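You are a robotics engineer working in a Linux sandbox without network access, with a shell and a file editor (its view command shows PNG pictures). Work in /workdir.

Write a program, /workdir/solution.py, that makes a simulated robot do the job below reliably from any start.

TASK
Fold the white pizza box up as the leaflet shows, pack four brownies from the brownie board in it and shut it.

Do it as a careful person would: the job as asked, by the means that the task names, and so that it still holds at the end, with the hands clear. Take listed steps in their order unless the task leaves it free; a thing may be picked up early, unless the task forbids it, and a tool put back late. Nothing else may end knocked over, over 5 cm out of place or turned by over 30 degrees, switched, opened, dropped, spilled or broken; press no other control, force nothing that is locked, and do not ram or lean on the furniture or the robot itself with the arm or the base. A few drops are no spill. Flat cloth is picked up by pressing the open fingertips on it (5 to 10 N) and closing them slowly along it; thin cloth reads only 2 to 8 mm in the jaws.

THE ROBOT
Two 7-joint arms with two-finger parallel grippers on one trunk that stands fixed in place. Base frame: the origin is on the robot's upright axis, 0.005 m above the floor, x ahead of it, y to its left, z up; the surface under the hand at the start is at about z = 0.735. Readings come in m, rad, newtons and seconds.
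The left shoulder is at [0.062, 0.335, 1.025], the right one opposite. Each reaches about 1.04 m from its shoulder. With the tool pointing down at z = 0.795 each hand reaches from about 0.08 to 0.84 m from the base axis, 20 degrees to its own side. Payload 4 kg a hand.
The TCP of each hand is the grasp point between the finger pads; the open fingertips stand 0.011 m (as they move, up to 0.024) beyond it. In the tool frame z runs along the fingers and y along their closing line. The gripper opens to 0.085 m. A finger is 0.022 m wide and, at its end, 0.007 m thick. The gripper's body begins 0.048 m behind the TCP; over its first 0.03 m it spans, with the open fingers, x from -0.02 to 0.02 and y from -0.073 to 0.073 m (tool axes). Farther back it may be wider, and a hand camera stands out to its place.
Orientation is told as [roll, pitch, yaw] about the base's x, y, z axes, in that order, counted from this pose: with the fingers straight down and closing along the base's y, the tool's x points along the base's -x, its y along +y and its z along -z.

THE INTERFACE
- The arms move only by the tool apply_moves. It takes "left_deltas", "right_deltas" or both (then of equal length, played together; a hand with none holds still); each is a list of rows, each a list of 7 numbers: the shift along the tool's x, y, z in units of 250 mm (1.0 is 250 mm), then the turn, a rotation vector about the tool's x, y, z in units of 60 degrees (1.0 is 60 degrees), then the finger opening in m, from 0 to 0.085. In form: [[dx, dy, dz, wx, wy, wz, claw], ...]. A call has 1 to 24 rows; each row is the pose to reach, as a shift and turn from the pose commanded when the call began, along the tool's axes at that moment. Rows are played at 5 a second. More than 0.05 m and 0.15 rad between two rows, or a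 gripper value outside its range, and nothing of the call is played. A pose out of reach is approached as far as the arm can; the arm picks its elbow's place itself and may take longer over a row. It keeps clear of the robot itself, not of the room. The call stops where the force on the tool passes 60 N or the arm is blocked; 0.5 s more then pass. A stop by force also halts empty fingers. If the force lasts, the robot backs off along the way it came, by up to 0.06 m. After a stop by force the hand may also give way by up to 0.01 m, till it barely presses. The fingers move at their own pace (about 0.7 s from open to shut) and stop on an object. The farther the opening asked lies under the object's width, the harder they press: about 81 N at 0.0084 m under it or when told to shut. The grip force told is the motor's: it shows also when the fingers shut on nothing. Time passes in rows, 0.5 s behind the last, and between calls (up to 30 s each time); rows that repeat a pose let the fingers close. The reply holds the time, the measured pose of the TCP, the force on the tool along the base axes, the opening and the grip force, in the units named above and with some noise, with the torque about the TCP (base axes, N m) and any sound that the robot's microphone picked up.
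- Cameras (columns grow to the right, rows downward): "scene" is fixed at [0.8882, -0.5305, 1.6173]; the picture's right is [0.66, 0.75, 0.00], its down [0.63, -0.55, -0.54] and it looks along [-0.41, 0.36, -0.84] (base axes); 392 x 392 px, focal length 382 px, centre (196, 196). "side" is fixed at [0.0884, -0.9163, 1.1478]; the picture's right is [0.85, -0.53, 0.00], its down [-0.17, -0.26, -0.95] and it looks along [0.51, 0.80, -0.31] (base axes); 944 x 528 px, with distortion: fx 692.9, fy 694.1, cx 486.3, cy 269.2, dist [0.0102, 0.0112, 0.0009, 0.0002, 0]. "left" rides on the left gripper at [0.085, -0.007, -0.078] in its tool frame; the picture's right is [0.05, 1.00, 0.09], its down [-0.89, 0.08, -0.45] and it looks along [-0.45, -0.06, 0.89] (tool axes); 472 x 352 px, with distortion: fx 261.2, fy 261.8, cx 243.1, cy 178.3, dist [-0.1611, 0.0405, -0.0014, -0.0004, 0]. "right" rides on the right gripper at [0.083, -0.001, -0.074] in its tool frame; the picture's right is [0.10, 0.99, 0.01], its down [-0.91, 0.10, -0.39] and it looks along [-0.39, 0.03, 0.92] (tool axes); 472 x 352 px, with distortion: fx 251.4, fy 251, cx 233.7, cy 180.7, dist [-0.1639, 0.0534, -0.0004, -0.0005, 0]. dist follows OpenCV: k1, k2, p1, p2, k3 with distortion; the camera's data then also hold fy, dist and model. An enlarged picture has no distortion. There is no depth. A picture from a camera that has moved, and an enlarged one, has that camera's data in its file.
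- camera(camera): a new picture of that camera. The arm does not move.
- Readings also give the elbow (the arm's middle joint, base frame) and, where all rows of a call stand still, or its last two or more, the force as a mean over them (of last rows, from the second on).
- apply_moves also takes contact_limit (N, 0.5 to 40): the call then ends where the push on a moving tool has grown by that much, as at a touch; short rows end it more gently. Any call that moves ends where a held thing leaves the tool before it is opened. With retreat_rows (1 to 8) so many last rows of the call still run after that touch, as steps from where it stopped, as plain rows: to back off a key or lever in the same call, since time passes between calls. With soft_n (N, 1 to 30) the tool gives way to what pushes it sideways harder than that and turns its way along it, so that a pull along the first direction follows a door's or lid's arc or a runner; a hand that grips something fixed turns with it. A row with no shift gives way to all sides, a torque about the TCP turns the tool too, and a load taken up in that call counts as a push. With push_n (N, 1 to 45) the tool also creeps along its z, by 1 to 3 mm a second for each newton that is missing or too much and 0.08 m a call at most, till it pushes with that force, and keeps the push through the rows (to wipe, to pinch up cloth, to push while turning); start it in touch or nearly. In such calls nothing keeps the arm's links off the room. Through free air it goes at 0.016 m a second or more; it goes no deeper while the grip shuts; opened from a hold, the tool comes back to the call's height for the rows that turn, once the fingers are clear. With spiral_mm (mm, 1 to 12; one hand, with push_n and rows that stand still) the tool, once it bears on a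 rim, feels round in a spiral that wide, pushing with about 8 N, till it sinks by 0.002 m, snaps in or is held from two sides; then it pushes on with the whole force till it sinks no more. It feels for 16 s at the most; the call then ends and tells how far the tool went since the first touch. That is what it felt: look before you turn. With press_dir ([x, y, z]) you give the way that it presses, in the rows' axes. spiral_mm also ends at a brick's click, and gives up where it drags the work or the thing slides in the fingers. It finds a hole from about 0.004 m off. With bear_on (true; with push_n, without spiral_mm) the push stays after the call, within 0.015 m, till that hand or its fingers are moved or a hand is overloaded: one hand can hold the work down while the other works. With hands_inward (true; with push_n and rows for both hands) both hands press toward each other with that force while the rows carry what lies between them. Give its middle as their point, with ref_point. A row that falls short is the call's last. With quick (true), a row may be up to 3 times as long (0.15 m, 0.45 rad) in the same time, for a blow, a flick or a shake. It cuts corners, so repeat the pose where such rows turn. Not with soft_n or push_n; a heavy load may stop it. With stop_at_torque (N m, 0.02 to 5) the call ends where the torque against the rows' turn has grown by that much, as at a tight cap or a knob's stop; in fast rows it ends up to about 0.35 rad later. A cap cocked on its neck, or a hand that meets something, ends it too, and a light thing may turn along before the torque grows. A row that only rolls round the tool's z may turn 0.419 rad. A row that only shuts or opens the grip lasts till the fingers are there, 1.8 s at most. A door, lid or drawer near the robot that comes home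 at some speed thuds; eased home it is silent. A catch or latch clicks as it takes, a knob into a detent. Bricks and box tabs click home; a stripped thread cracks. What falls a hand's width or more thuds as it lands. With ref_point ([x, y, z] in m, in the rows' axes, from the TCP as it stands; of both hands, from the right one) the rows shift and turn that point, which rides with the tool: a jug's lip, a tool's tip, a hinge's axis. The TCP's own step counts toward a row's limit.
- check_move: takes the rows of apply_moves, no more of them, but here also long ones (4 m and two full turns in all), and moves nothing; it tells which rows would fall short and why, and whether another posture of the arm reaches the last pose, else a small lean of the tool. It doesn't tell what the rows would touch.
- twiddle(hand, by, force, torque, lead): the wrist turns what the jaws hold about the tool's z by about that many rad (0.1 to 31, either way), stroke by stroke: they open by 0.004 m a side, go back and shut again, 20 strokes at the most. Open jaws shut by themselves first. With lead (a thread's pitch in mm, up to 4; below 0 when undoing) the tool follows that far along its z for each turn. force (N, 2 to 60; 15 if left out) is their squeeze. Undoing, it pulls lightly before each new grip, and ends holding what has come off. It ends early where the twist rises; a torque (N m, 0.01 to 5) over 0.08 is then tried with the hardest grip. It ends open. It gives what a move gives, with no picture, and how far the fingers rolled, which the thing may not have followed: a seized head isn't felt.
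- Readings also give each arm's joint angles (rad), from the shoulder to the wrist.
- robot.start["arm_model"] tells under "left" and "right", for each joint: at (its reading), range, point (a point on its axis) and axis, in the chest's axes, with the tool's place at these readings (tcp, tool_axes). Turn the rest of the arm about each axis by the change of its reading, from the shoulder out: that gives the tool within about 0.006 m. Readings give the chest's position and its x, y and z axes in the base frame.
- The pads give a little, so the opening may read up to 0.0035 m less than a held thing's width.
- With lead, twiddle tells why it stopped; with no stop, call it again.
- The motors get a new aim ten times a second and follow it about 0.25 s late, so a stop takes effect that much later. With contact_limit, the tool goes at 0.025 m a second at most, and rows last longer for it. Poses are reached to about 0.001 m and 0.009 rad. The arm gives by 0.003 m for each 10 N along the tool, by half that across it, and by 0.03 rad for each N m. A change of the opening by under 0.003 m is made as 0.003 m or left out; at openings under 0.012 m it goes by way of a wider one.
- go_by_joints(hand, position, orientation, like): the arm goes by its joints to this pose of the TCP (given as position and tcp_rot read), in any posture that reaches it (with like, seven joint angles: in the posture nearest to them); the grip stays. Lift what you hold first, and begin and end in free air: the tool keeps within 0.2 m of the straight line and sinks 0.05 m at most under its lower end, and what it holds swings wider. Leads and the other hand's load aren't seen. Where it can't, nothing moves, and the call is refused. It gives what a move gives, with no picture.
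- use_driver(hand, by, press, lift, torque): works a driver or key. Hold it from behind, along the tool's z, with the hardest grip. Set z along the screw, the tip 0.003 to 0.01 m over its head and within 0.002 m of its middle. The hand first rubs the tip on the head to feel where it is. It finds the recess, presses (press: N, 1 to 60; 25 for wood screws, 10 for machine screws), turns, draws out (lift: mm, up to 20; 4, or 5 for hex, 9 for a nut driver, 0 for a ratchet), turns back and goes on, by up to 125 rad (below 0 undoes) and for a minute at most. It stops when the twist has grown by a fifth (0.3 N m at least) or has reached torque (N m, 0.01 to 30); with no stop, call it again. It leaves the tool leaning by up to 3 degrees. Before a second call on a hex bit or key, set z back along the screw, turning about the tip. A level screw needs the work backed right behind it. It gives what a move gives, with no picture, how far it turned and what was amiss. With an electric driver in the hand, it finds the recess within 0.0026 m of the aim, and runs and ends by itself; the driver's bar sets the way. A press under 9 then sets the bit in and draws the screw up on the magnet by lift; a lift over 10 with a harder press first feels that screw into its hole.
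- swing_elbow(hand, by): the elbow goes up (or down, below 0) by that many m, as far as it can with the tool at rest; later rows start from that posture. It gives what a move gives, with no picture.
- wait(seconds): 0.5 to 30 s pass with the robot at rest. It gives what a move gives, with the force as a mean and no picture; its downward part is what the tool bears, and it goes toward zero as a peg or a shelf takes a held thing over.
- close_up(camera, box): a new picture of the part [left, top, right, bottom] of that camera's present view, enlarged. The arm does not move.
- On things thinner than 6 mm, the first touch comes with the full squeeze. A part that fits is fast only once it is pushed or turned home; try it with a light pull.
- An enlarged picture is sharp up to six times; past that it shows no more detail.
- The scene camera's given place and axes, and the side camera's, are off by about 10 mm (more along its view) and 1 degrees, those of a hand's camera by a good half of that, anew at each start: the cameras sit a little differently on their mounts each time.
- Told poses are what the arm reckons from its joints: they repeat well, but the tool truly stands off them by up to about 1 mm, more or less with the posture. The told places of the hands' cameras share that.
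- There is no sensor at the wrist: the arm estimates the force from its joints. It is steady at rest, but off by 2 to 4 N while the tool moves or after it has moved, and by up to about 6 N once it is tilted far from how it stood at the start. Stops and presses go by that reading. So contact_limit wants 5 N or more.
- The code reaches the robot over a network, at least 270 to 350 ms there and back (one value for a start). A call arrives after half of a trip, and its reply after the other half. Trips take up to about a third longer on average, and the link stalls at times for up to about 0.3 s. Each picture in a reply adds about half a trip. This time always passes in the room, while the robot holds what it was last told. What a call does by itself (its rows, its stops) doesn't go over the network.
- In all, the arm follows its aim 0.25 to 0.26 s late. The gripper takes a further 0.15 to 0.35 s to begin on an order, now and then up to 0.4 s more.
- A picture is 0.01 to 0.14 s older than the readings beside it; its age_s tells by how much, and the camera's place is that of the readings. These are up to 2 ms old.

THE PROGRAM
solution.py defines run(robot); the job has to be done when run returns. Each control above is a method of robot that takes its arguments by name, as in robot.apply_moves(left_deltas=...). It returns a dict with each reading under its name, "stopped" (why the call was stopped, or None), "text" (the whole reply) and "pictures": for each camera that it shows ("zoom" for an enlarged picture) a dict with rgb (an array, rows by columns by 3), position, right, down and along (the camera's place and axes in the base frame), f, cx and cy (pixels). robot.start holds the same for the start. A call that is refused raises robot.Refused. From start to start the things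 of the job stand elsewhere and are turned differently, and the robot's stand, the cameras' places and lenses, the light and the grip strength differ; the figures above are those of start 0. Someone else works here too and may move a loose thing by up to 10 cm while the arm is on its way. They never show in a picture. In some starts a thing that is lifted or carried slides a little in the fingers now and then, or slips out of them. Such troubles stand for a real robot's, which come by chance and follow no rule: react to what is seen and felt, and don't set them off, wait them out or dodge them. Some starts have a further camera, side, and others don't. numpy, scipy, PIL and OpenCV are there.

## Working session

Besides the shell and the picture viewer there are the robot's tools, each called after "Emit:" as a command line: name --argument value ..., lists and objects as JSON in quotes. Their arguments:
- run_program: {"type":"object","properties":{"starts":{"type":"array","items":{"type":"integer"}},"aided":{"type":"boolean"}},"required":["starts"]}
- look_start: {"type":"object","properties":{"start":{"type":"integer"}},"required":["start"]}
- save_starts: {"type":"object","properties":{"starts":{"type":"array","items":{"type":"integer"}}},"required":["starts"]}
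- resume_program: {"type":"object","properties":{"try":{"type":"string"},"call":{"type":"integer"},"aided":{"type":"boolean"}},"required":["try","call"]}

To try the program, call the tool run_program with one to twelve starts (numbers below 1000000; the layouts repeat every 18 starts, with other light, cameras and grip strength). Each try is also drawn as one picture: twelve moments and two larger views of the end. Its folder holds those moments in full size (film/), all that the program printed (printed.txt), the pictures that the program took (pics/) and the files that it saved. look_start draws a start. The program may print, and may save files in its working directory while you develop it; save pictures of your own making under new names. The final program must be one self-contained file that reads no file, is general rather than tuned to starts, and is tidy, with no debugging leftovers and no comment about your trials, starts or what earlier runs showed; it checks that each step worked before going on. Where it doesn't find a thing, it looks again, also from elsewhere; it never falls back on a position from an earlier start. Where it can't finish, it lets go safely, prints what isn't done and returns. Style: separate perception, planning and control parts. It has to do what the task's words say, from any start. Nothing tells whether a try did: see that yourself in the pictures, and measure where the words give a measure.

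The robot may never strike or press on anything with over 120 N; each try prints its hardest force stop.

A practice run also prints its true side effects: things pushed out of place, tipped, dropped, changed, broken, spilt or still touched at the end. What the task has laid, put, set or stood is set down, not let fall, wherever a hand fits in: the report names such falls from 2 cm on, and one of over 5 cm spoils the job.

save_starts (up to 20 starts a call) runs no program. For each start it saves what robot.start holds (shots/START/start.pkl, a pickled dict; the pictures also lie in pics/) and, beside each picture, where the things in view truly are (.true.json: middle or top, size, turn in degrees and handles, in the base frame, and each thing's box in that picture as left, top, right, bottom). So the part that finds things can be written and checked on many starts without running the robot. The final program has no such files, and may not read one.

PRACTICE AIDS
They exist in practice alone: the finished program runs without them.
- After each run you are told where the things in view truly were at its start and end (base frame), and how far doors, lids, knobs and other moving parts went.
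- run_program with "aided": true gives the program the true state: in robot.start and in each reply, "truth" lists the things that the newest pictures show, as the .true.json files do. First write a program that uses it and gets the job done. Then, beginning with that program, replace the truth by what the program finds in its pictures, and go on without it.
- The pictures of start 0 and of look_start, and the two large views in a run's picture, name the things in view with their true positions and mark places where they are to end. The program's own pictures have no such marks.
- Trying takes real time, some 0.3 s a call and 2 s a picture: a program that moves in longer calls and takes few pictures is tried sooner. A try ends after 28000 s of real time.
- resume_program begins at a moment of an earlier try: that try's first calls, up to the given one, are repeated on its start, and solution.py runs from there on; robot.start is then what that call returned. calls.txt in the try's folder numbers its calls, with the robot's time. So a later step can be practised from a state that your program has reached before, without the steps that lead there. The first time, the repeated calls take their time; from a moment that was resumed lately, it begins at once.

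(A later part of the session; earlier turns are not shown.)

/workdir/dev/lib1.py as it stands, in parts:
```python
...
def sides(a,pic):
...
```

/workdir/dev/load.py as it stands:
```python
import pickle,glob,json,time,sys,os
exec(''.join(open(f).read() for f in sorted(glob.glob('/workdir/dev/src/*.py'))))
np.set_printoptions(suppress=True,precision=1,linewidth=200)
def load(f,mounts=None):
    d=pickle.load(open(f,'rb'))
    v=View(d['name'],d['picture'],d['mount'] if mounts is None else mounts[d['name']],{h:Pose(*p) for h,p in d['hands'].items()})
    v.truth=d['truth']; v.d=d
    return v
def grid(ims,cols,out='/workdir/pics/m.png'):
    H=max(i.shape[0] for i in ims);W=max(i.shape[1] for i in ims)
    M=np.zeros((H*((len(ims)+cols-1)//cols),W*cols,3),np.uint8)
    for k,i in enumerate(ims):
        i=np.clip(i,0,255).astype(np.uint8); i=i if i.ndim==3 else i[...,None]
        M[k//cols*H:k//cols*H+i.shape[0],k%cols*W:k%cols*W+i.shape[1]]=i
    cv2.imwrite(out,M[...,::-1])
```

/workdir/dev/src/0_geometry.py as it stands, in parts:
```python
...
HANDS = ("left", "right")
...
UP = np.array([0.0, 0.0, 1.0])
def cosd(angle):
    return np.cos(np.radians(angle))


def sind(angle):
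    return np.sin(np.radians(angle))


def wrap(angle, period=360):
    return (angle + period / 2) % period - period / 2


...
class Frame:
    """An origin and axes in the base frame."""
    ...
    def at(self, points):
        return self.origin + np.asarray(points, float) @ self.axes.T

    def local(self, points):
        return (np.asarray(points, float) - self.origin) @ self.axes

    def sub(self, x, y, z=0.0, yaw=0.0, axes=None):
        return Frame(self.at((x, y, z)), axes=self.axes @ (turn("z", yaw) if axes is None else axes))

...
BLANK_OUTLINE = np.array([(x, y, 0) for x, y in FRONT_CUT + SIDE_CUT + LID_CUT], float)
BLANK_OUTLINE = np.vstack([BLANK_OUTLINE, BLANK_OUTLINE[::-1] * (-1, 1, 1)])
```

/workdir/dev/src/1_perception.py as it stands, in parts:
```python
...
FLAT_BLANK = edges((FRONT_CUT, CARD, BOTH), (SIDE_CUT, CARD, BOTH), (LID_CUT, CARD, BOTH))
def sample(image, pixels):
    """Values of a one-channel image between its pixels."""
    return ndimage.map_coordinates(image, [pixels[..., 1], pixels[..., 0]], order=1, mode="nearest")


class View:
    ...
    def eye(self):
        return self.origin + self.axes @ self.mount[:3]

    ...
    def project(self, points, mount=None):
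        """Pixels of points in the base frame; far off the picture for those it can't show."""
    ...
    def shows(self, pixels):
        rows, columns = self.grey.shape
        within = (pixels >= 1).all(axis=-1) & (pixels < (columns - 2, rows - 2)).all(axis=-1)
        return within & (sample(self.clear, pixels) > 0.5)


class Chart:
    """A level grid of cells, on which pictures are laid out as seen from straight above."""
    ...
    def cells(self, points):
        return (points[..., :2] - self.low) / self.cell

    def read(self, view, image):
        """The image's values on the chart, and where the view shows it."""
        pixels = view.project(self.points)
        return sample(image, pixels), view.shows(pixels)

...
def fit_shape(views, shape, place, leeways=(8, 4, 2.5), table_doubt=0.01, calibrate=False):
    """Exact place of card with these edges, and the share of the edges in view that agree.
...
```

View /workdir/runs/046_start2/film.png

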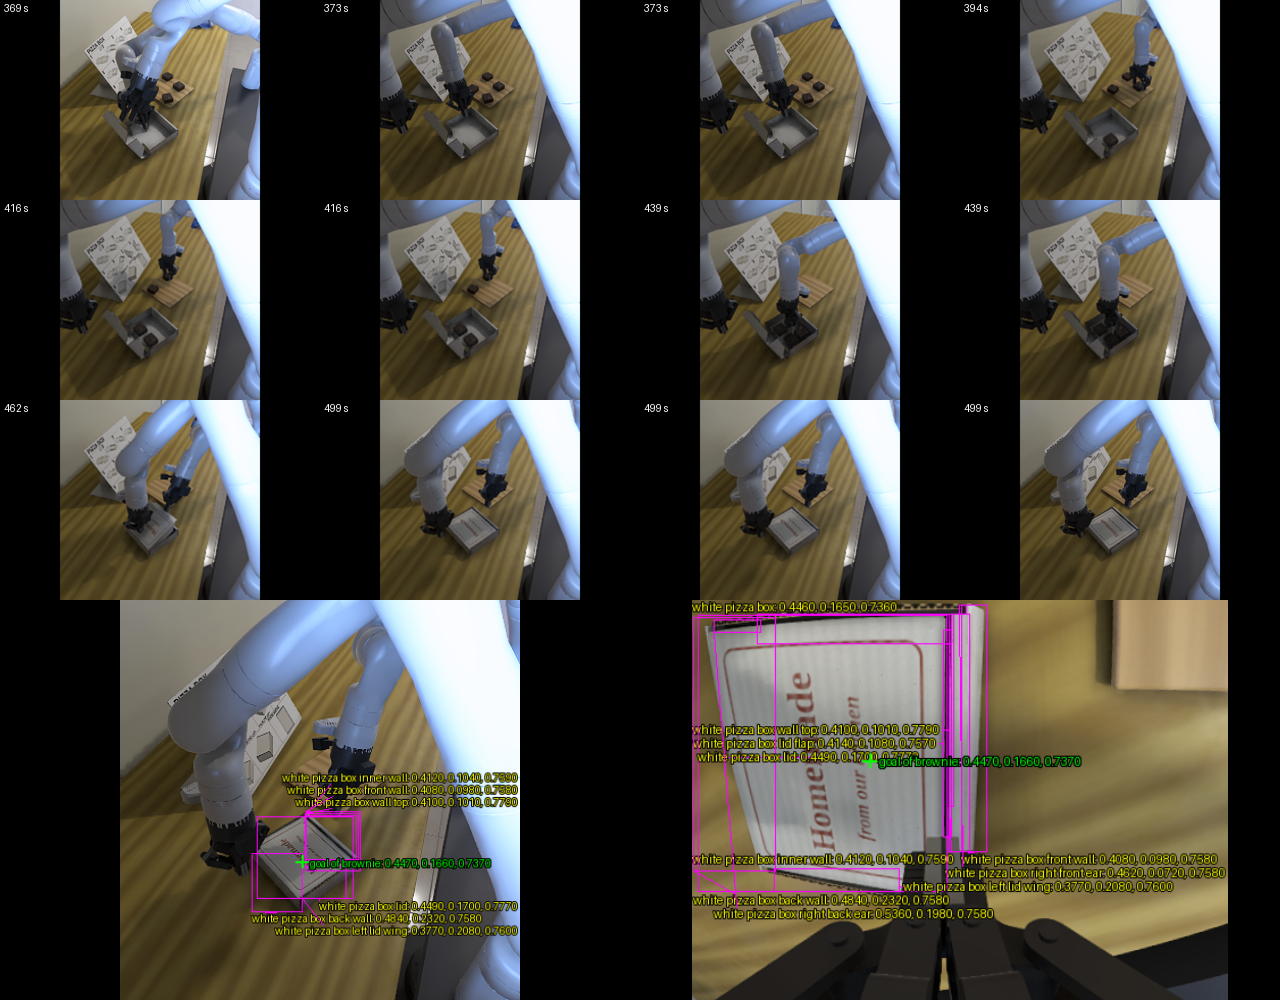

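```bash
cd /workdir; python3 - <<'E'
import re
s=open('dev/lib1.py').read()
for n in ['hold','carry','pack','shut','seat']:
    m=re.search(r'^def %s\(.*?(?=^def |\Z)'%n,s,re.S|re.M)
    print(m.group(0) if m else n+' none')
E
ls pics | head -50; cat runs/046_start2/printed.txt | tail -30 | cut -c1-200
```

```text
def hold(a,B,h,x,y,cam,lean,to,force=25):
    po=lambda z,d=(0,0):B.pose(x+d[0],y+d[1],z+11*sind(lean),cam,0,lean,to)
    a.go(**{h:[po(80),po(12)]}); f0=a.force(h)
    a.go(5,**{h:po(3-force/2.2)}); st(a,B,'hold',h)
    f=B.R.T@(a.force(h)-f0)
    a.go(5,**{h:po(3-force/2.2-(force-f[2])/2.5,f[:2]/2)}); st(a,B,'hold',h)

def carry(a,B,B2,h,cam):
    po=lambda Fr,z,g:Fr.pose(0,-73,z,cam,g)
    a.go(**{h:[po(B,80,30),po(B,15,30)]}); a.go(**{h:[po(B,15,7)]*5}); st(a,B,'grip %d'%a.last[h+'_grip_force'],h)
    a.go(20,**{h:po(B2,15,7)}); st(a,B2,'moved',h)
    a.go(**{h:[po(B2,15,30)]*4+[po(B2,80,30)]}); st(a,B2,'left',h)

def pack(a,B,br):
    h='right'
    for k,(t,(x,y)) in enumerate(zip(br,[(-36,31),(36,31),(-36,-25),(36,-25)])):
        yaw=(t['yaw']-B.yaw+90+45)%90-45+B.yaw-90
        w=t['size'][0]*1000;g=w-10
        F=Frame(np.array(t['centre'][:2]+[t['foot_top_z'][0]])*1000,yaw)
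        p,R,_=F.pose(0,0,4,0,g)
        a.go(right=[F.pose(0,0,90,0,64),(p,R,64)])
        a.go(right=[(p,R,g+k*3.3) for k in (4,3,2,1)]); a.go(right=[(p,R,g)]*3)
        a.go(20,right=F.pose(0,0,70,0,g))
        a.go(30,right=[B.pose(x,y,80,-90,g),B.pose(x,y,20,-90,g)]); a.go(5,right=B.pose(x,y,8,-90,g)); st(a,B,'down %.1f'%a.last['right_grip_force'],h)
        p,R,_=B.pose(x,y,8,-90,g)
        a.go(right=[(p,R,w+6)]*2+[(p+[0,0,80],R,w+6)])

def shut(a,B,pic):
    pr=lambda y,z,ln=35:B.pose(0,y-7*cosd(ln),z-7*sind(ln),180,0,ln,-90)
    pl=lambda y,z,ln=0:B.pose(0,y+7*cosd(ln),z-7*sind(ln),0,0,ln,90)
    cn=lambda al,ps,ln:pl(76.5+43*cosd(al)+141.8*cosd(ps)-14*sind(ln)+4,1.5+43*sind(al)+141.8*sind(ps)-14*cosd(ln),ln)
    a.go(left=[pl(280,220,10),pl(290,90,30),cn(5,30,30)],right=[pr(-20,110,15),pr(-100,90),pr(-100,25),pr(-79,25)]); st(a,B,'stop','right')
    a.go(20,left=[cn(18,50,30),cn(38,72,15),cn(55,100,0)]); st(a,B,'raise','left')
    a.go(15,left=pl(105,36)); st(a,B,'push','left')
    a.go(8,left=pl(75,36)); st(a,B,'push','left')
    pic()
    a.go(8,left=pl(78,37,-25)); st(a,B,'lean','left')
    pic()
    def pt(ps,ph,ln=30,d=20): return pr(76.5+141.8*cosd(ps)+d*cosd(ps+ph)+1.5*sind(ps+ph),44.5+141.8*sind(ps)+d*sind(ps+ph)-1.5*cosd(ps+ph),ln)
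    a.go(right=[pr(-110,40),pr(-110,150,30),pt(138,54)]); st(a,B,'over','right')
    a.go(10,right=[pt(150,54),pt(159,54)]); st(a,B,'touch','right')
    a.go(5,right=[pt(159,p) for p in (70,85,100,112)]); st(a,B,'tuck','right')
    pic()
    a.go(5,right=[pt(164,112),pt(169,108)]); st(a,B,'in','right')
    pic()
    a.go(15,right=[pr(-90,55,30),pr(-90,110,20)]); st(a,B,'free','right')
    a.go(15,left=pl(75,36),right=[pr(-48,100,15),pr(-48,60,15)]); a.go(5,right=pr(-48,44,15)); st(a,B,'down','right')
    a.go(left=pl(130,100),right=pr(-80,110,15)); st(a,B,'end','right')
    pic()

def seat(a,B,h,cam):
    F=B.sub(0,-76.5,-90); c=cam+90
    pc=lambda z:F.pose(-6,0,z,c,0)
    a.go(**{h:[pc(70)]*4+[pc(52)]})
    for z in (44,40,36):
        a.go(4,**{h:pc(z)}); st(a,F,'seat',h)
    a.go(**{h:pc(90)}); st(a,F,'seated',h)

lefts.png
m.png
scenes.png
down 2.6 t388 r [-36.5  30.4   7.9] g38.4 F [ 0.  1. -1.]  box 448 170 y-29 t0 BW=33 FW=89 IW=95 LBE=92 LF=50 LLW=92 LS=88 RBE=92 RS=88 WT=83
down 1.7 t404 r [35.4 30.6  8.4] g38.4 F [ 1.  0. -2.]  box 448 170 y-29 t0 RLW=92
down 2.1 t423 r [-36.8 -26.    7.8] g38.0 F [ 0. -0.  1.]  box 448 170 y-29 t0
NOTE 433.9 ['stopped in row 3 (right hand): the held thing left the tool; the commanded pose is now the measured one']
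down 1.2 t440 r [ 35.7 -25.7   7.1] g36.0 F [ 0. -1. -1.]  box 448 170 y-29 t0
stop t448 r [  0.1 -84.4  27. ] g0.0 F [-0. -0. -3.]  box 448 170 y-29 t0 L=37
push t451 l [ -0.2 137.7  57.4] g0.0 F [1. 2. 0.]  box 448 170 y-29 t0 BW=52 L=51
push t453 l [  0.4 107.7  57.3] g0.0 F [-0.  1. -0.]  box 448 170 y-29 t0 BW=60 L=56
push t454 l [-0.  88.  59.6] g0.0 F [1. 2. 2.]  box 448 170 y-29 t0 BW=67 L=58
push t455 l [-0.2 69.8 59.3] g0.0 F [-0.  2.  1.]  box 448 170 y-29 t0 BW=82
push t457 l [ 0.  55.6 56.7] g0.0 F [1. 3. 2.]  box 448 169 y-29 t0 BW=90 L=65
over t460 r [ -0.5 -62.9 122.7] g0.0 F [-1. -1. -3.]  box 448 169 y-29 t0
touch t462 r [  0.2 -80.9  82.9] g0.0 F [ 1.  1. -0.]  box 448 169 y-29 t0 BW=88 L=70
behind t465 l [ 0.3 86.9 28.9] g0.0 F [-1.  5.  2.]  box 447 167 y-29 t0 BW=90 L=68 LF=57
tuck t467 r [ -0.3 -66.6  72.1] g0.0 F [-1. -9.  1.]  box 447 167 y-29 t0 BW=87 L=72 LF=105
in t469 r [ -0.2 -70.6  48.6] g0.0 F [-1. -6.  4.]  box 447 167 y-29 t0 L=81 LF=109
free t472 r [  0.1 -97.6 107.5] g0.0 F [-1.  0. -2.]  box 446 165 y-29 t0 BW=89 LF=94
down t476 r [  0.1 -55.3  43.4] g0.0 F [1. 0. 2.]  box 446 165 y-29 t0 L=92 LF=88
end t477 r [ -0.4 -87.2 107.7] g0.0 F [-1. -0. -2.]  box 446 165 y-29 t0 LF=86
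later t498 r [ -0.5 -87.3 107.8] g0.0 F [-1. -0. -2.]  box 446 165 y-29 t0 L=93 LBE=90
```

```bash
cd /workdir; cat > dev/t_charts.py <<'E'
exec(open('/workdir/dev/load.py').read())
ims=[]
for r in sorted(glob.glob('runs/047_*')):
    last=load(r+'/v011.pkl'); 
    vs=[load(r+'/v%03d.pkl'%k) for k in (0,1,2)]
    ims+= [cv2.resize(v.rgb,(236,176)) for v in vs[:2]]
grid(ims,6)
E
python3 dev/t_charts.py
```

```text
(no output)
```

View /workdir/pics/m.png

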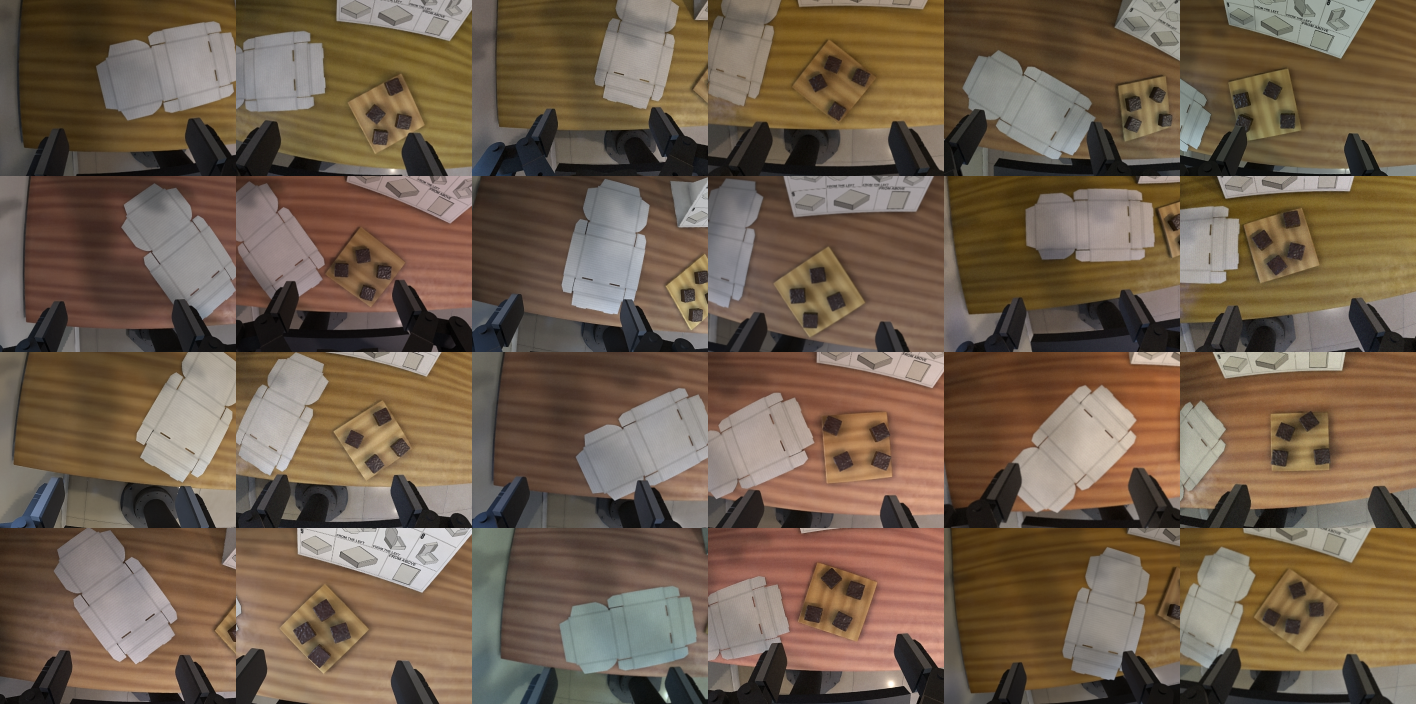

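```bash
cd /workdir; cat > dev/t_charts.py <<'E'
exec(open('/workdir/dev/load.py').read())
ims=[]
for r in sorted(glob.glob('runs/047_*')):
    v=load(r+'/v004.pkl'); ims.append(cv2.resize(v.rgb,(354,264)))
    t=[x for x in load(r+'/v002.pkl').truth if x['name'] in('brownie','brownie board')]
    b=[x for x in t if x['name']=='brownie']
    P=np.array([x['centre'] for x in b])*1000
    D=np.linalg.norm(P[:,None]-P,axis=2)+np.eye(len(P))*999
    box=[x for x in load(r+'/v002.pkl').truth if x['name']=='white pizza box'][0]
    print(r[-2:],np.array(b[0]['size'])*1000,'board top %.1f'%((b[0]['foot_top_z'][0]-box['foot_top_z'][0])*1000),D.min(1))
print({x['name'] for x in load(r+'/v002.pkl').truth})
grid(ims,4)
E
python3 dev/t_charts.py
```

```text
18 [46. 46. 26.] board top 12.0 [102.5  77.5  77.5  90.6]
19 [45. 45. 24.] board top 12.0 [ 71.7  91.7  71.7 102.6]
23 [48. 48. 28.] board top 12.0 [108.4  75.8  75.8 108.4]
25 [46. 46. 24.] board top 13.0 [89.2 89.2 84.6 84.6]
26 [47. 47. 25.] board top 12.0 [86.5 90.  86.5 97.6]
27 [46. 46. 26.] board top 12.0 [69.3 99.3 69.3 86.3]
28 [50. 50. 27.] board top 13.0 [110.  124.3 108.2 108.2]
29 [48. 48. 28.] board top 12.0 [ 86.2 110.7  86.2 110.7]
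31 [48. 48. 26.] board top 12.0 [ 79.6  82.6 114.9  79.6]
32 [50. 50. 27.] board top 12.0 [78.6 78.6 78.6 78.6]
33 [48. 48. 27.] board top 12.0 [80.3 89.8 89.8 80.3]
35 [48. 48. 28.] board top 12.0 [89.1 77.5 77.5 89.1]
{'white pizza box front wall', 'white pizza box wall top', 'brownie', 'white pizza box left side', 'white pizza box back wall', 'brownie board', 'white pizza box left back ear', 'white pizza box inner wall', 'white pizza box right back ear', 'white pizza box left front ear', 'white pizza box', 'white pizza box inside'}
```

View /workdir/pics/m.png

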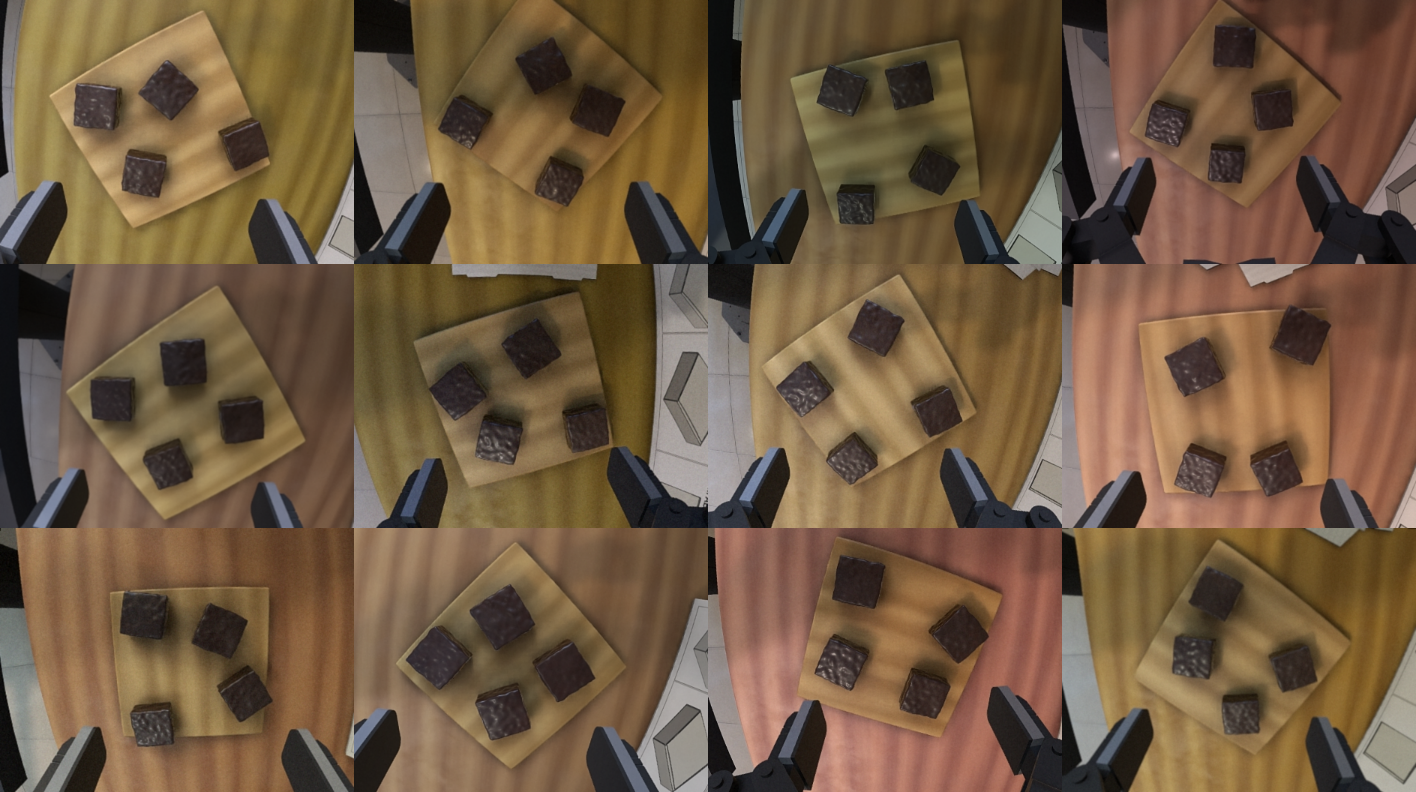

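```bash
cd /workdir; cat > dev/src/1b_things.py <<'E'


Block = namedtuple("Block", "place size")


def dark_spots(view, low, high, height):
    """Middles of brownie-sized dark patches on this level, the clearest first."""
    chart = Chart(np.array(low[:2]) - 45, np.array(high[:2]) + 45, height, 2.0)
    red, shown = chart.read(view, view.rgb[..., 0])
    red = cv2.blur(red, (3, 3))
    core = ndimage.maximum_filter(cv2.blur(np.where(shown, red, np.float32(255)), (9, 9)), 7)
    ring = [np.roll(red * shown, (round(22 * sind(a)), round(22 * cosd(a))), (0, 1)) for a in range(0, 360, 20)]
    contrast = cv2.GaussianBlur(np.log((np.percentile(ring, 40, axis=0) + 5) / (core + 5)), (0, 0), 2)
    peaks = (contrast == ndimage.maximum_filter(contrast, 31)) & (contrast > 0.3)
    return chart.points[peaks][np.argsort(-contrast[peaks])]


def fit_block(views, foot, height, sizes, play):
    """The square block whose edges show best, standing within `play` of `foot`."""
    cell = sizes[0] / 90
    steps = np.arange(-sizes[1] / 2 - play, sizes[1] / 2 + play, cell)
    band = np.linspace(-0.4, 0.4, 15) * sizes[0]

    def edge_strength(frame):
        strength = 0
        for view, level in itertools.product(views, (0, height)):
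            pixels = view.project(frame.at(np.concatenate(np.meshgrid(steps, band, level), axis=-1)))
            colours = np.array([sample(view.rgb[..., k], pixels) for k in range(3)])
            slopes = ndimage.gaussian_filter1d(colours - 0.6 * colours[2], 1.3, order=1) * view.shows(pixels)
            in_sight = (level > 0) | (np.sign(steps) * (frame.local(view.eye)[0] - steps) > 0)
            strength = strength + np.linalg.norm(np.median(slopes, axis=1), axis=0) * in_sight
        return np.sqrt(strength)

    def best_at(frame):
        strengths = np.array([edge_strength(frame), edge_strength(frame.sub(0, 0, yaw=90))])
        pairs = [strengths[:, :-span] + strengths[:, span:] for span in range(90, int(sizes[1] / cell))]
        pair = max(pairs, key=lambda both: both.max(axis=1).sum())
        size = (len(steps) - pair.shape[1]) * cell
        return pair.max(axis=1).sum(), Block(frame.sub(*(steps[pair.argmax(axis=1)] + size / 2)), size)

    block = Block(Frame(foot), 0)
    for turns in (range(0, 90, 3), range(-4, 5)):
        block = max((best_at(block.place.sub(0, 0, yaw=by)) for by in turns), key=lambda found: found[0])[1]
    return block


def within(outline, points):
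    """Which of the points, in the outline's own frame, lie inside it."""
    low = outline[:, :2].min(axis=0) - 2
    columns, rows = (outline[:, :2].max(axis=0) - low + 3).astype(int)
    mask = cv2.fillPoly(np.zeros((rows, columns), np.float32), [np.round(outline[:, :2] - low).astype(np.int32)], 1)
    return sample(mask, points[..., :2] - low) > 0.5


class Table:
    """A map of the table top: where it ends, and how far it is to the things that stand on it."""

    def __init__(self, views, blank):
        self.chart = chart = Chart((100, -700), (1100, 800), blank.origin[2], 5.0)
        card = within(BLANK_OUTLINE, blank.local(chart.points))
        near_card = ndimage.binary_dilation(card, iterations=3)
        around = ndimage.binary_dilation(near_card, iterations=12) & ~near_card
        wood, seen = np.zeros_like(card), np.zeros_like(card)
        for name in {view.name for view in views}:
            warmth, shown = map(np.array, zip(*(chart.read(view, view.warmth) for view in views if view.name == name)))
            if (shown & card).sum() > 100:
                pale, warm = np.median(warmth[shown & card]), np.median(warmth[shown & around])
                wood |= ndimage.binary_opening(shown & (warmth > 0.4 * pale + 0.6 * warm), np.ones((1, 5, 5))).any(axis=0)
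                seen |= shown.any(axis=0)
        parts, _ = ndimage.label(ndimage.binary_opening(wood | near_card, np.ones((7, 7))))
        free = ndimage.binary_fill_holes(parts == np.median(parts[card]))
        hull = cv2.convexHull(np.argwhere(free & ~near_card)[:, ::-1].astype(np.int32))
        top = cv2.fillConvexPoly(np.zeros(card.shape, np.uint8), hull, 1) > 0
        free |= top & ~seen
        top = np.maximum.accumulate(top, axis=1)
        self.inside = chart.cell * (ndimage.distance_transform_edt(top) - ndimage.distance_transform_edt(~top))
        standing = ndimage.binary_opening((self.inside > 20) & ~free, np.ones((3, 3)))
        self.to_stand = chart.cell * ndimage.distance_transform_edt(~standing)
        self.board = None

    def from_edge(self, points):
        return sample(self.inside, self.chart.cells(points))

    def from_board(self, points):
        beyond = np.abs(self.board.place.local(points)[..., :2]) - self.board.size / 2
        return np.linalg.norm(np.maximum(beyond, 0), axis=-1) + np.minimum(beyond.max(axis=-1), 0)

    def clearance(self, points):
        """Distances to the leaflet's stand and to the board with its brownies."""
        height = points[..., 2] - self.chart.height
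        stand = np.hypot(sample(self.to_stand, self.chart.cells(points)), np.maximum(height - STAND_HEIGHT, 0))
        return np.minimum(stand, np.maximum(self.from_board(points), height - BOARD_HEIGHT - BROWNIE_HEIGHT))
E
cat >> dev/src/0_geometry.py <<'E'

# The other things, with the range of their sides.
BROWNIE_HEIGHT, BROWNIE_SIZES = 26.0, (41, 54)
BOARD_HEIGHT, BOARD_SIZES = 12.0, (176, 226)
STAND_HEIGHT = 280.0
E
cat > dev/t_table.py <<'E'
exec(open('/workdir/dev/load.py').read())
ims=[];out={}
for r in sorted(glob.glob('runs/047_*')):
    m={n:load(r+'/v%03d.pkl'%k).mount for n,k in (('left',12),('right',13))}; m['scene']=np.zeros(6)
    vs=[load(r+'/v%03d.pkl'%k,m) for k in range(12)]
    T={}
    for v in vs:
        for x in v.truth: T.setdefault(x['name'],x)
    b=[x for x in vs[4].truth if x['name']=='brownie']
    t=T['white pizza box']; B=Frame(np.array(t['centre'])*1000-[0,0,1.5],t['yaw'])
    B,q=fit_shape(vs,FLAT_BLANK,B,(20,12,6,3),10,True)
    t0=time.time()
    tb=Table(vs,B)
    sp=dark_spots(vs[1],(200,-600),(800,200),B.origin[2]+38); sp=sp[tb.from_edge(sp)>0]
    tb.board=fit_block([vs[1],vs[3]],sp[:4].mean(0)-38*UP,12,BOARD_SIZES,40)
    bt=T['brownie board']
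    print(r[-2:],len(sp),'board',(tb.board.place.origin-np.array(bt['centre'])*1000)[:2],'%.1f %.1f'%(wrap(tb.board.place.yaw-bt['yaw'],90),tb.board.size-bt['size'][0]*1000),end=' | ')
    E=[]
    for v in vs[3:6]:
        sp=dark_spots(v,(200,-600),(800,200),B.origin[2]+38); sp=sp[tb.from_edge(sp)>0]; print(len(sp),end=' ')
        for s in sp:
            k=fit_block([v],s-26*UP,26,BROWNIE_SIZES,14)
            x=min(b,key=lambda x:np.linalg.norm(np.array(x['centre'])*1000-s))
            E.append([*(k.place.origin-np.array(x['centre'])*1000)[:2],wrap(k.place.yaw-x['yaw'],90),k.size-x['size'][0]*1000])
    print(np.mean(E,0),np.abs(E).max(0),'%.1fs'%(time.time()-t0))
    im=np.zeros(tb.inside.shape+(3,)); im[...,2]=(tb.inside>0)*150; im[...,0]=(tb.to_stand==0)*255; im[...,1]=np.clip(tb.clearance(tb.chart.points),0,100)
    im=im.astype(np.uint8); cv2.polylines(im,[tb.chart.cells(B.at(BLANK_OUTLINE)).astype(np.int32)],True,(255,255,255))
    for n,x in T.items():
        if 'leaf' in n or 'stand' in n:
            F=Frame(np.array(x['centre'])*1000,x['yaw']); a,c=np.array(x['size'][:2])*500
            cv2.polylines(im,[tb.chart.cells(F.at([(a,c,0),(a,-c,0),(-a,-c,0),(-a,c,0)])).astype(np.int32)],True,(255,255,0))
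    ims.append(im[::-1]); out[int(r[-2:])]=(dict(tb.__dict__,chart=tb.chart.__dict__,board=(tb.board.place.origin,tb.board.place.yaw,tb.board.size)),B.origin,B.yaw)
grid(ims,6); pickle.dump(out,open('dev/tables.pkl','wb'))
E
python3 dev/t_table.py
```

```text
18 4 board [-1.5  0.7] 0.0 -2.5 | 4 4 5 [-10.   -3.    0.2  -2.4] [129.6  40.1   2.    4.6] 2.1s
19 4 board [ 0.8 -0.3] 0.0 -2.3 | 5 5 4 [-10.5  11.9   3.9  -2.7] [ 81.7 103.6  27.    6.9] 2.1s
23 3 board [-1.2 -0.1] 0.0 -1.8 | 4 4 5 [-10.9  -3.6   1.8  -1.6] [146.5  52.2  17.    5.3] 2.0s
25 8 board [-131.   125.7] 37.0 -1.6 | 6 4 5 [-25.4   0.3   3.4  -1.1] [130.8  68.4  20.    7.3] 2.2s
26 5 board [0.5 1.2] 0.0 -1.8 | 5 5 4 [-10.6   9.5  -0.4  -2.5] [84.2 85.6 11.   6.3] 2.1s
27 4 board [ 0.2 -0.7] 0.0 -2.3 | 4 4 4 [ 0.   0.6  0.6 -1.5] [2.3 4.9 2.  6.8] 1.9s
28 5 board [0.4 0.3] -1.0 -2.8 | 5 5 4 [-9.9 12.3 -2.4 -2.6] [ 81.3 125.4  42.    6.7] 2.2s
29 5 board [-0.9  0.7] 0.0 -1.8 | 4 4 4 [-0.3 -0.3  0.  -2.4] [ 4.9 11.3  4.   3.4] 1.9s
31 6 board [-1.3 -0.6] 1.0 -0.2 | 4 4 4 [-0.5 -0.6  0.8 -2. ] [3.  4.4 3.  4.8] 1.9s
32 4 board [-0.9  1. ] 0.0 -2.3 | 4 4 5 [-11.8  -2.1   4.3  -2.9] [155.8  28.1  40.    3.5] 2.0s
33 7 board [-1.5 -1.1] 0.0 -1.5 | 5 4 4 [-11.7   7.4   2.6  -1.4] [155.1 100.7  22.    3.5] 2.0s
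35 5 board [-0.8  0.6] 0.0 -2.8 | 5 4 4 [-12.6   4.8   0.8  -1.9] [159.8  67.    3.    2.4] 2.0s
```

View /workdir/pics/m.png

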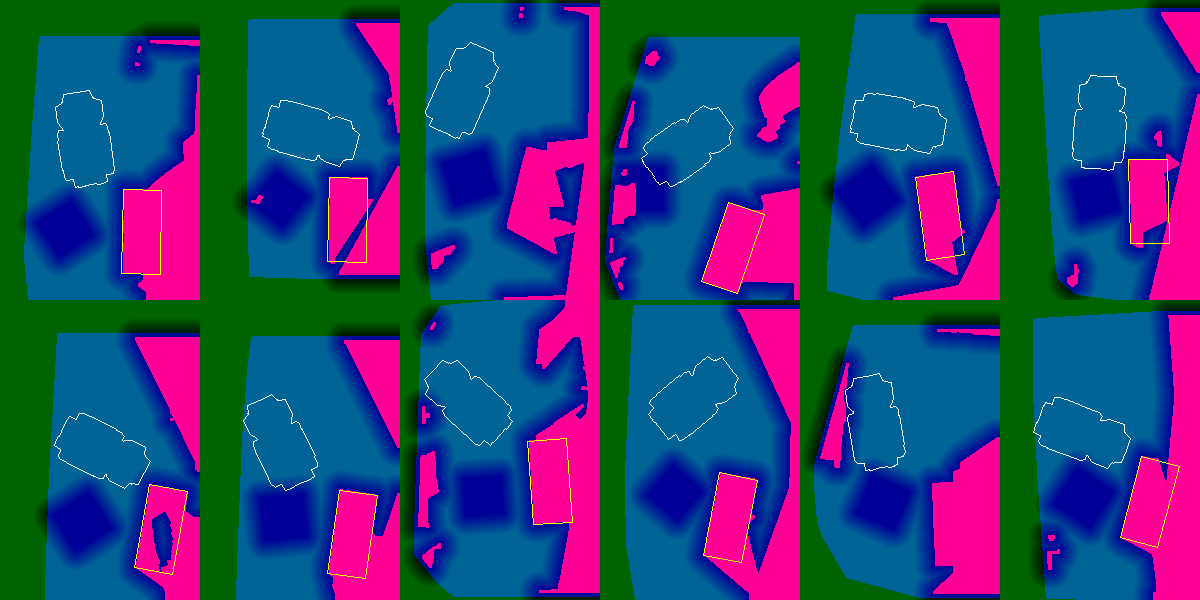

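```bash
cd /workdir; cat > dev/t_charts.py <<'E'
exec(open('/workdir/dev/load.py').read())
ims=[]
for s in (25,31,33):
    r='runs/047_start%d'%s
    ch=Chart((100,-700),(1100,800),740,5.0)
    for k in (1,2,7):
        v=load(r+'/v%03d.pkl'%k)
        w,sh=ch.read(v,v.warmth)
        ims.append(np.stack([ch.read(v,v.rgb[...,c])[0]*sh for c in range(3)],-1)[::-1]); ims.append((w*200+60)[::-1]*sh[::-1])
grid(ims,6)
E
python3 dev/t_charts.py
```

```text
(no output)
```

View /workdir/pics/m.png

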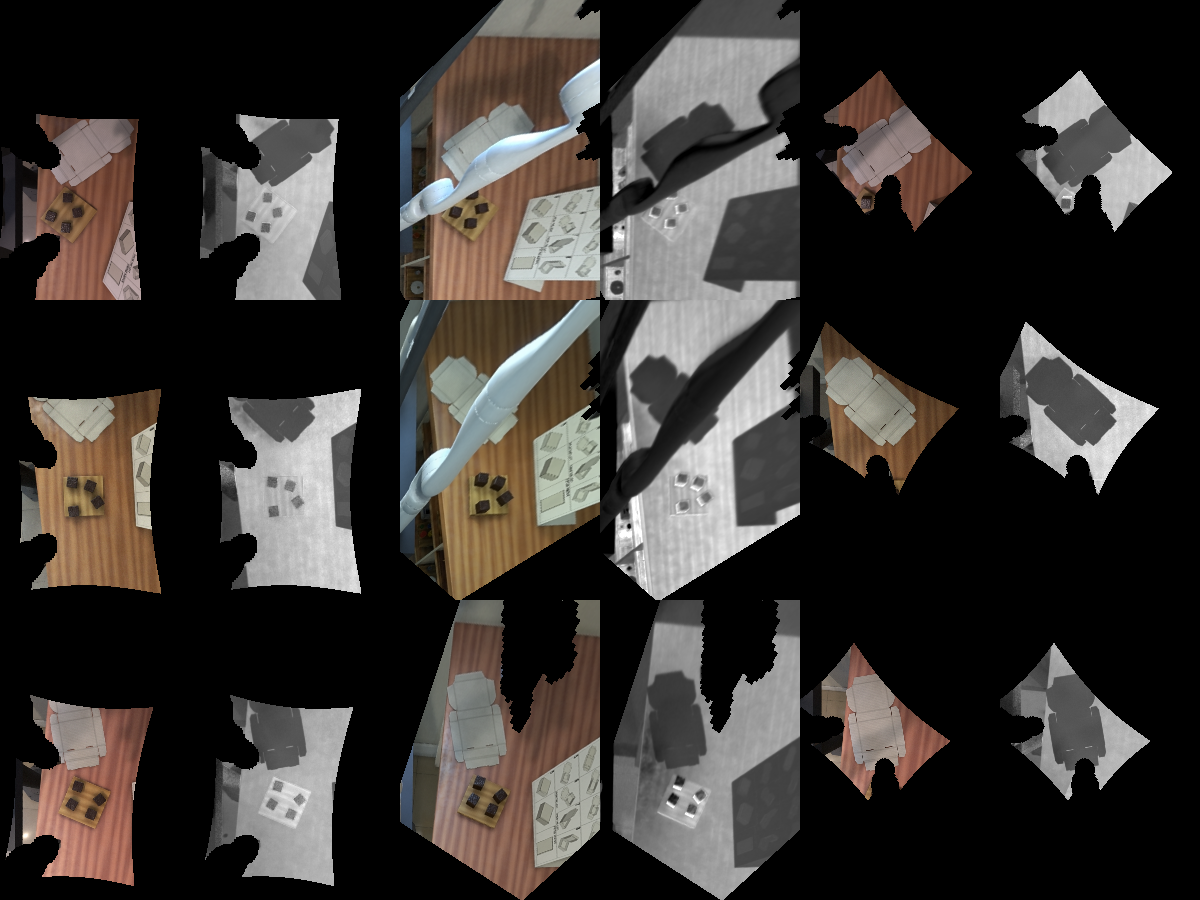

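```bash
cd /workdir; python3 - <<'E'
s=open('dev/src/1b_things.py').read()
a=s.index('class Table:'); b=s.index('    def from_board')
s=s[:a]+'''def table_edge(points, votes, headings):
    """The line that cuts off the most cells that aren't wood, as a frame with x pointing onto the table."""
    best = (np.inf, None)
    for angle in headings:
        depths = Frame(yaw=angle).local(points)[:, 0]
        order = np.argsort(depths)
        cut_off = np.cumsum(votes[order])
        if cut_off.min() < best[0]:
            best = (cut_off.min(), Frame(points[order[cut_off.argmin()]], angle))
    return best[1]


class Table:
    """A map of the table top: where it ends, and how far it is to the things that stand on it."""

    def __init__(self, views, blank):
        self.chart = chart = Chart((100, -700), (1100, 800), blank.origin[2], 5.0)
        card = within(BLANK_OUTLINE, blank.local(chart.points))
        near_card = ndimage.binary_dilation(card, iterations=3)
        around = ndimage.binary_dilation(near_card, iterations=12) & ~near_card
        wood, pale = np.zeros(card.shape), np.zeros(card.shape)
        for hand in HANDS:
            warmth, shown = map(np.array, zip(*(chart.read(view, view.warmth) for view in views if view.name == hand)))
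            if (shown & card).sum() > 100:
                warm = warmth > (np.median(warmth[shown & card]) + np.median(warmth[shown & around])) / 2
                wood += (shown & warm).sum(axis=0)
                pale += (shown & ~warm & ~near_card).sum(axis=0)
        votes = np.sign(wood - pale)
        near, left = chart.points[..., 0] < 520, chart.points[..., 1] > 450
        front = table_edge(chart.points[near], votes[near], range(-20, 21))
        self.edges = [front, table_edge(chart.points[left], votes[left], [front.yaw - 90])]
        covered = (pale > 0) & (wood == 0) & (self.from_edge(chart.points) > 30)
        parts, _ = ndimage.label(ndimage.binary_opening(covered, np.ones((3, 3))))
        stand = (parts > 0) & (np.bincount(parts.ravel())[parts] * chart.cell ** 2 > 12000)
        stand[:, -1] = True
        self.to_stand = chart.cell * ndimage.distance_transform_edt(~stand)
        self.board = None

    def from_edge(self, points):
        return np.min([edge.local(points)[..., 0] for edge in self.edges], axis=0)

'''+s[b:]
s=s.replace("    return chart.points[peaks][np.argsort(-contrast[peaks])]","    global SC; SC=np.sort(-contrast[peaks])\n    return chart.points[peaks][np.argsort(-contrast[peaks])]")
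open('dev/src/1b_things.py','w').write(s)
s=open('dev/t_table.py').read()
s=s.replace("tb.inside","tb.from_edge(tb.chart.points)").replace("sp=sp[tb.from_edge(sp)>0]; print(len(sp),end=' ')","print((-10*SC[tb.from_edge(sp)>0]).astype(int),end=''); sp=sp[tb.from_edge(sp)>0][:4]").replace("chart=tb.chart.__dict__,","chart=tb.chart.__dict__,edges=[(e.origin,e.yaw) for e in tb.edges],")
s=s.replace("sp=sp[tb.from_edge(sp)>0]\n    tb.board","print((-10*SC[tb.from_edge(sp)>0]).astype(int),end=''); sp=sp[tb.from_edge(sp)>0]\n    tb.board")
open('dev/t_table.py','w').write(s)
E
python3 dev/t_table.py
```

```text
[7 7 6 5]18 4 board [-1.5  0.7] 0.0 -2.5 | [8 7 7 7][8 8 7 6][8 7 7 6 6][-0.1  0.   0.1 -3. ] [1.4 1.1 1.  4.1] 1.9s
[8 7 7 7]19 4 board [ 0.8 -0.3] 0.0 -2.3 | [14  8  8  7  6][9 8 8 7 7][8 8 7 7][-12.3  13.8   4.8  -2.6] [ 81.7 103.6  27.    6.9] 1.8s
[9 8 7]23 3 board [-1.2 -0.1] 0.0 -1.8 | [9 7 7 6][9 7 7 6][9 7 7 6 6][-11.9  -3.9   1.9  -1.5] [146.5  52.2  17.    5.3] 1.8s
[7 7 6 5]25 4 board [-1.6 -1. ] 0.0 -3.5 | [8 8 6 6][8 8 6 5][8 8 7 7][ 0.8  0.3 -0.4 -1.2] [6.1 4.9 4.  7.3] 1.8s
[9 9 9 8]26 4 board [0.5 1.2] 0.0 -1.8 | [9 9 9 9 8][10 10  9  8][9 9 8 7][-5.5  4.1 -0.3 -2.5] [72.7 51.9 11.   6.3] 1.8s
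[8 7 7 7]27 4 board [ 0.2 -0.7] 0.0 -2.3 | [8 7 7 6][9 7 7 6][8 8 8 7][ 0.   0.6  0.6 -1.5] [2.3 4.9 2.  6.8] 1.8s
[7 7 7 6]28 4 board [0.4 0.3] -1.0 -2.8 | [8 7 7 6 4][8 8 6 6 5][8 8 6 6][ 0.2 -0.6  0.7 -2. ] [1.1 1.6 3.  2.6] 1.8s
[8 7 7 6]29 4 board [-0.9  0.7] 0.0 -1.8 | [8 7 6 5][8 8 7 5][8 7 6 6][-0.3 -0.3  0.  -2.4] [ 4.9 11.3  4.   3.4] 1.8s
[8 8 7 7]31 4 board [-1.3 -0.6] 1.0 -0.2 | [7 7 7 6][8 8 8 7][8 7 7 6][-0.5 -0.6  0.8 -2. ] [3.  4.4 3.  4.8] 1.8s
[6 6 6 5]32 4 board [-0.9  1. ] 0.0 -2.3 | [7 6 6 5][7 7 6 6][7 7 6 5 4][ 0.2  0.1  1.3 -3.1] [1.3 0.8 4.  3.5] 1.8s
[9 8 8 8]33 4 board [-1.5 -1.1] 0.0 -1.5 | [9 8 8 7 7][9 8 8 6][9 8 8 7][-12.9   8.1   2.9  -1.7] [155.1 100.7  22.    3.5] 1.8s
[8 7 7 7]35 4 board [-0.8  0.6] 0.0 -2.8 | [11  8  7  7  6][8 7 6 6][9 8 8 6][-13.6   5.3   0.8  -2. ] [159.8  67.    3.    2.4] 1.8s
```

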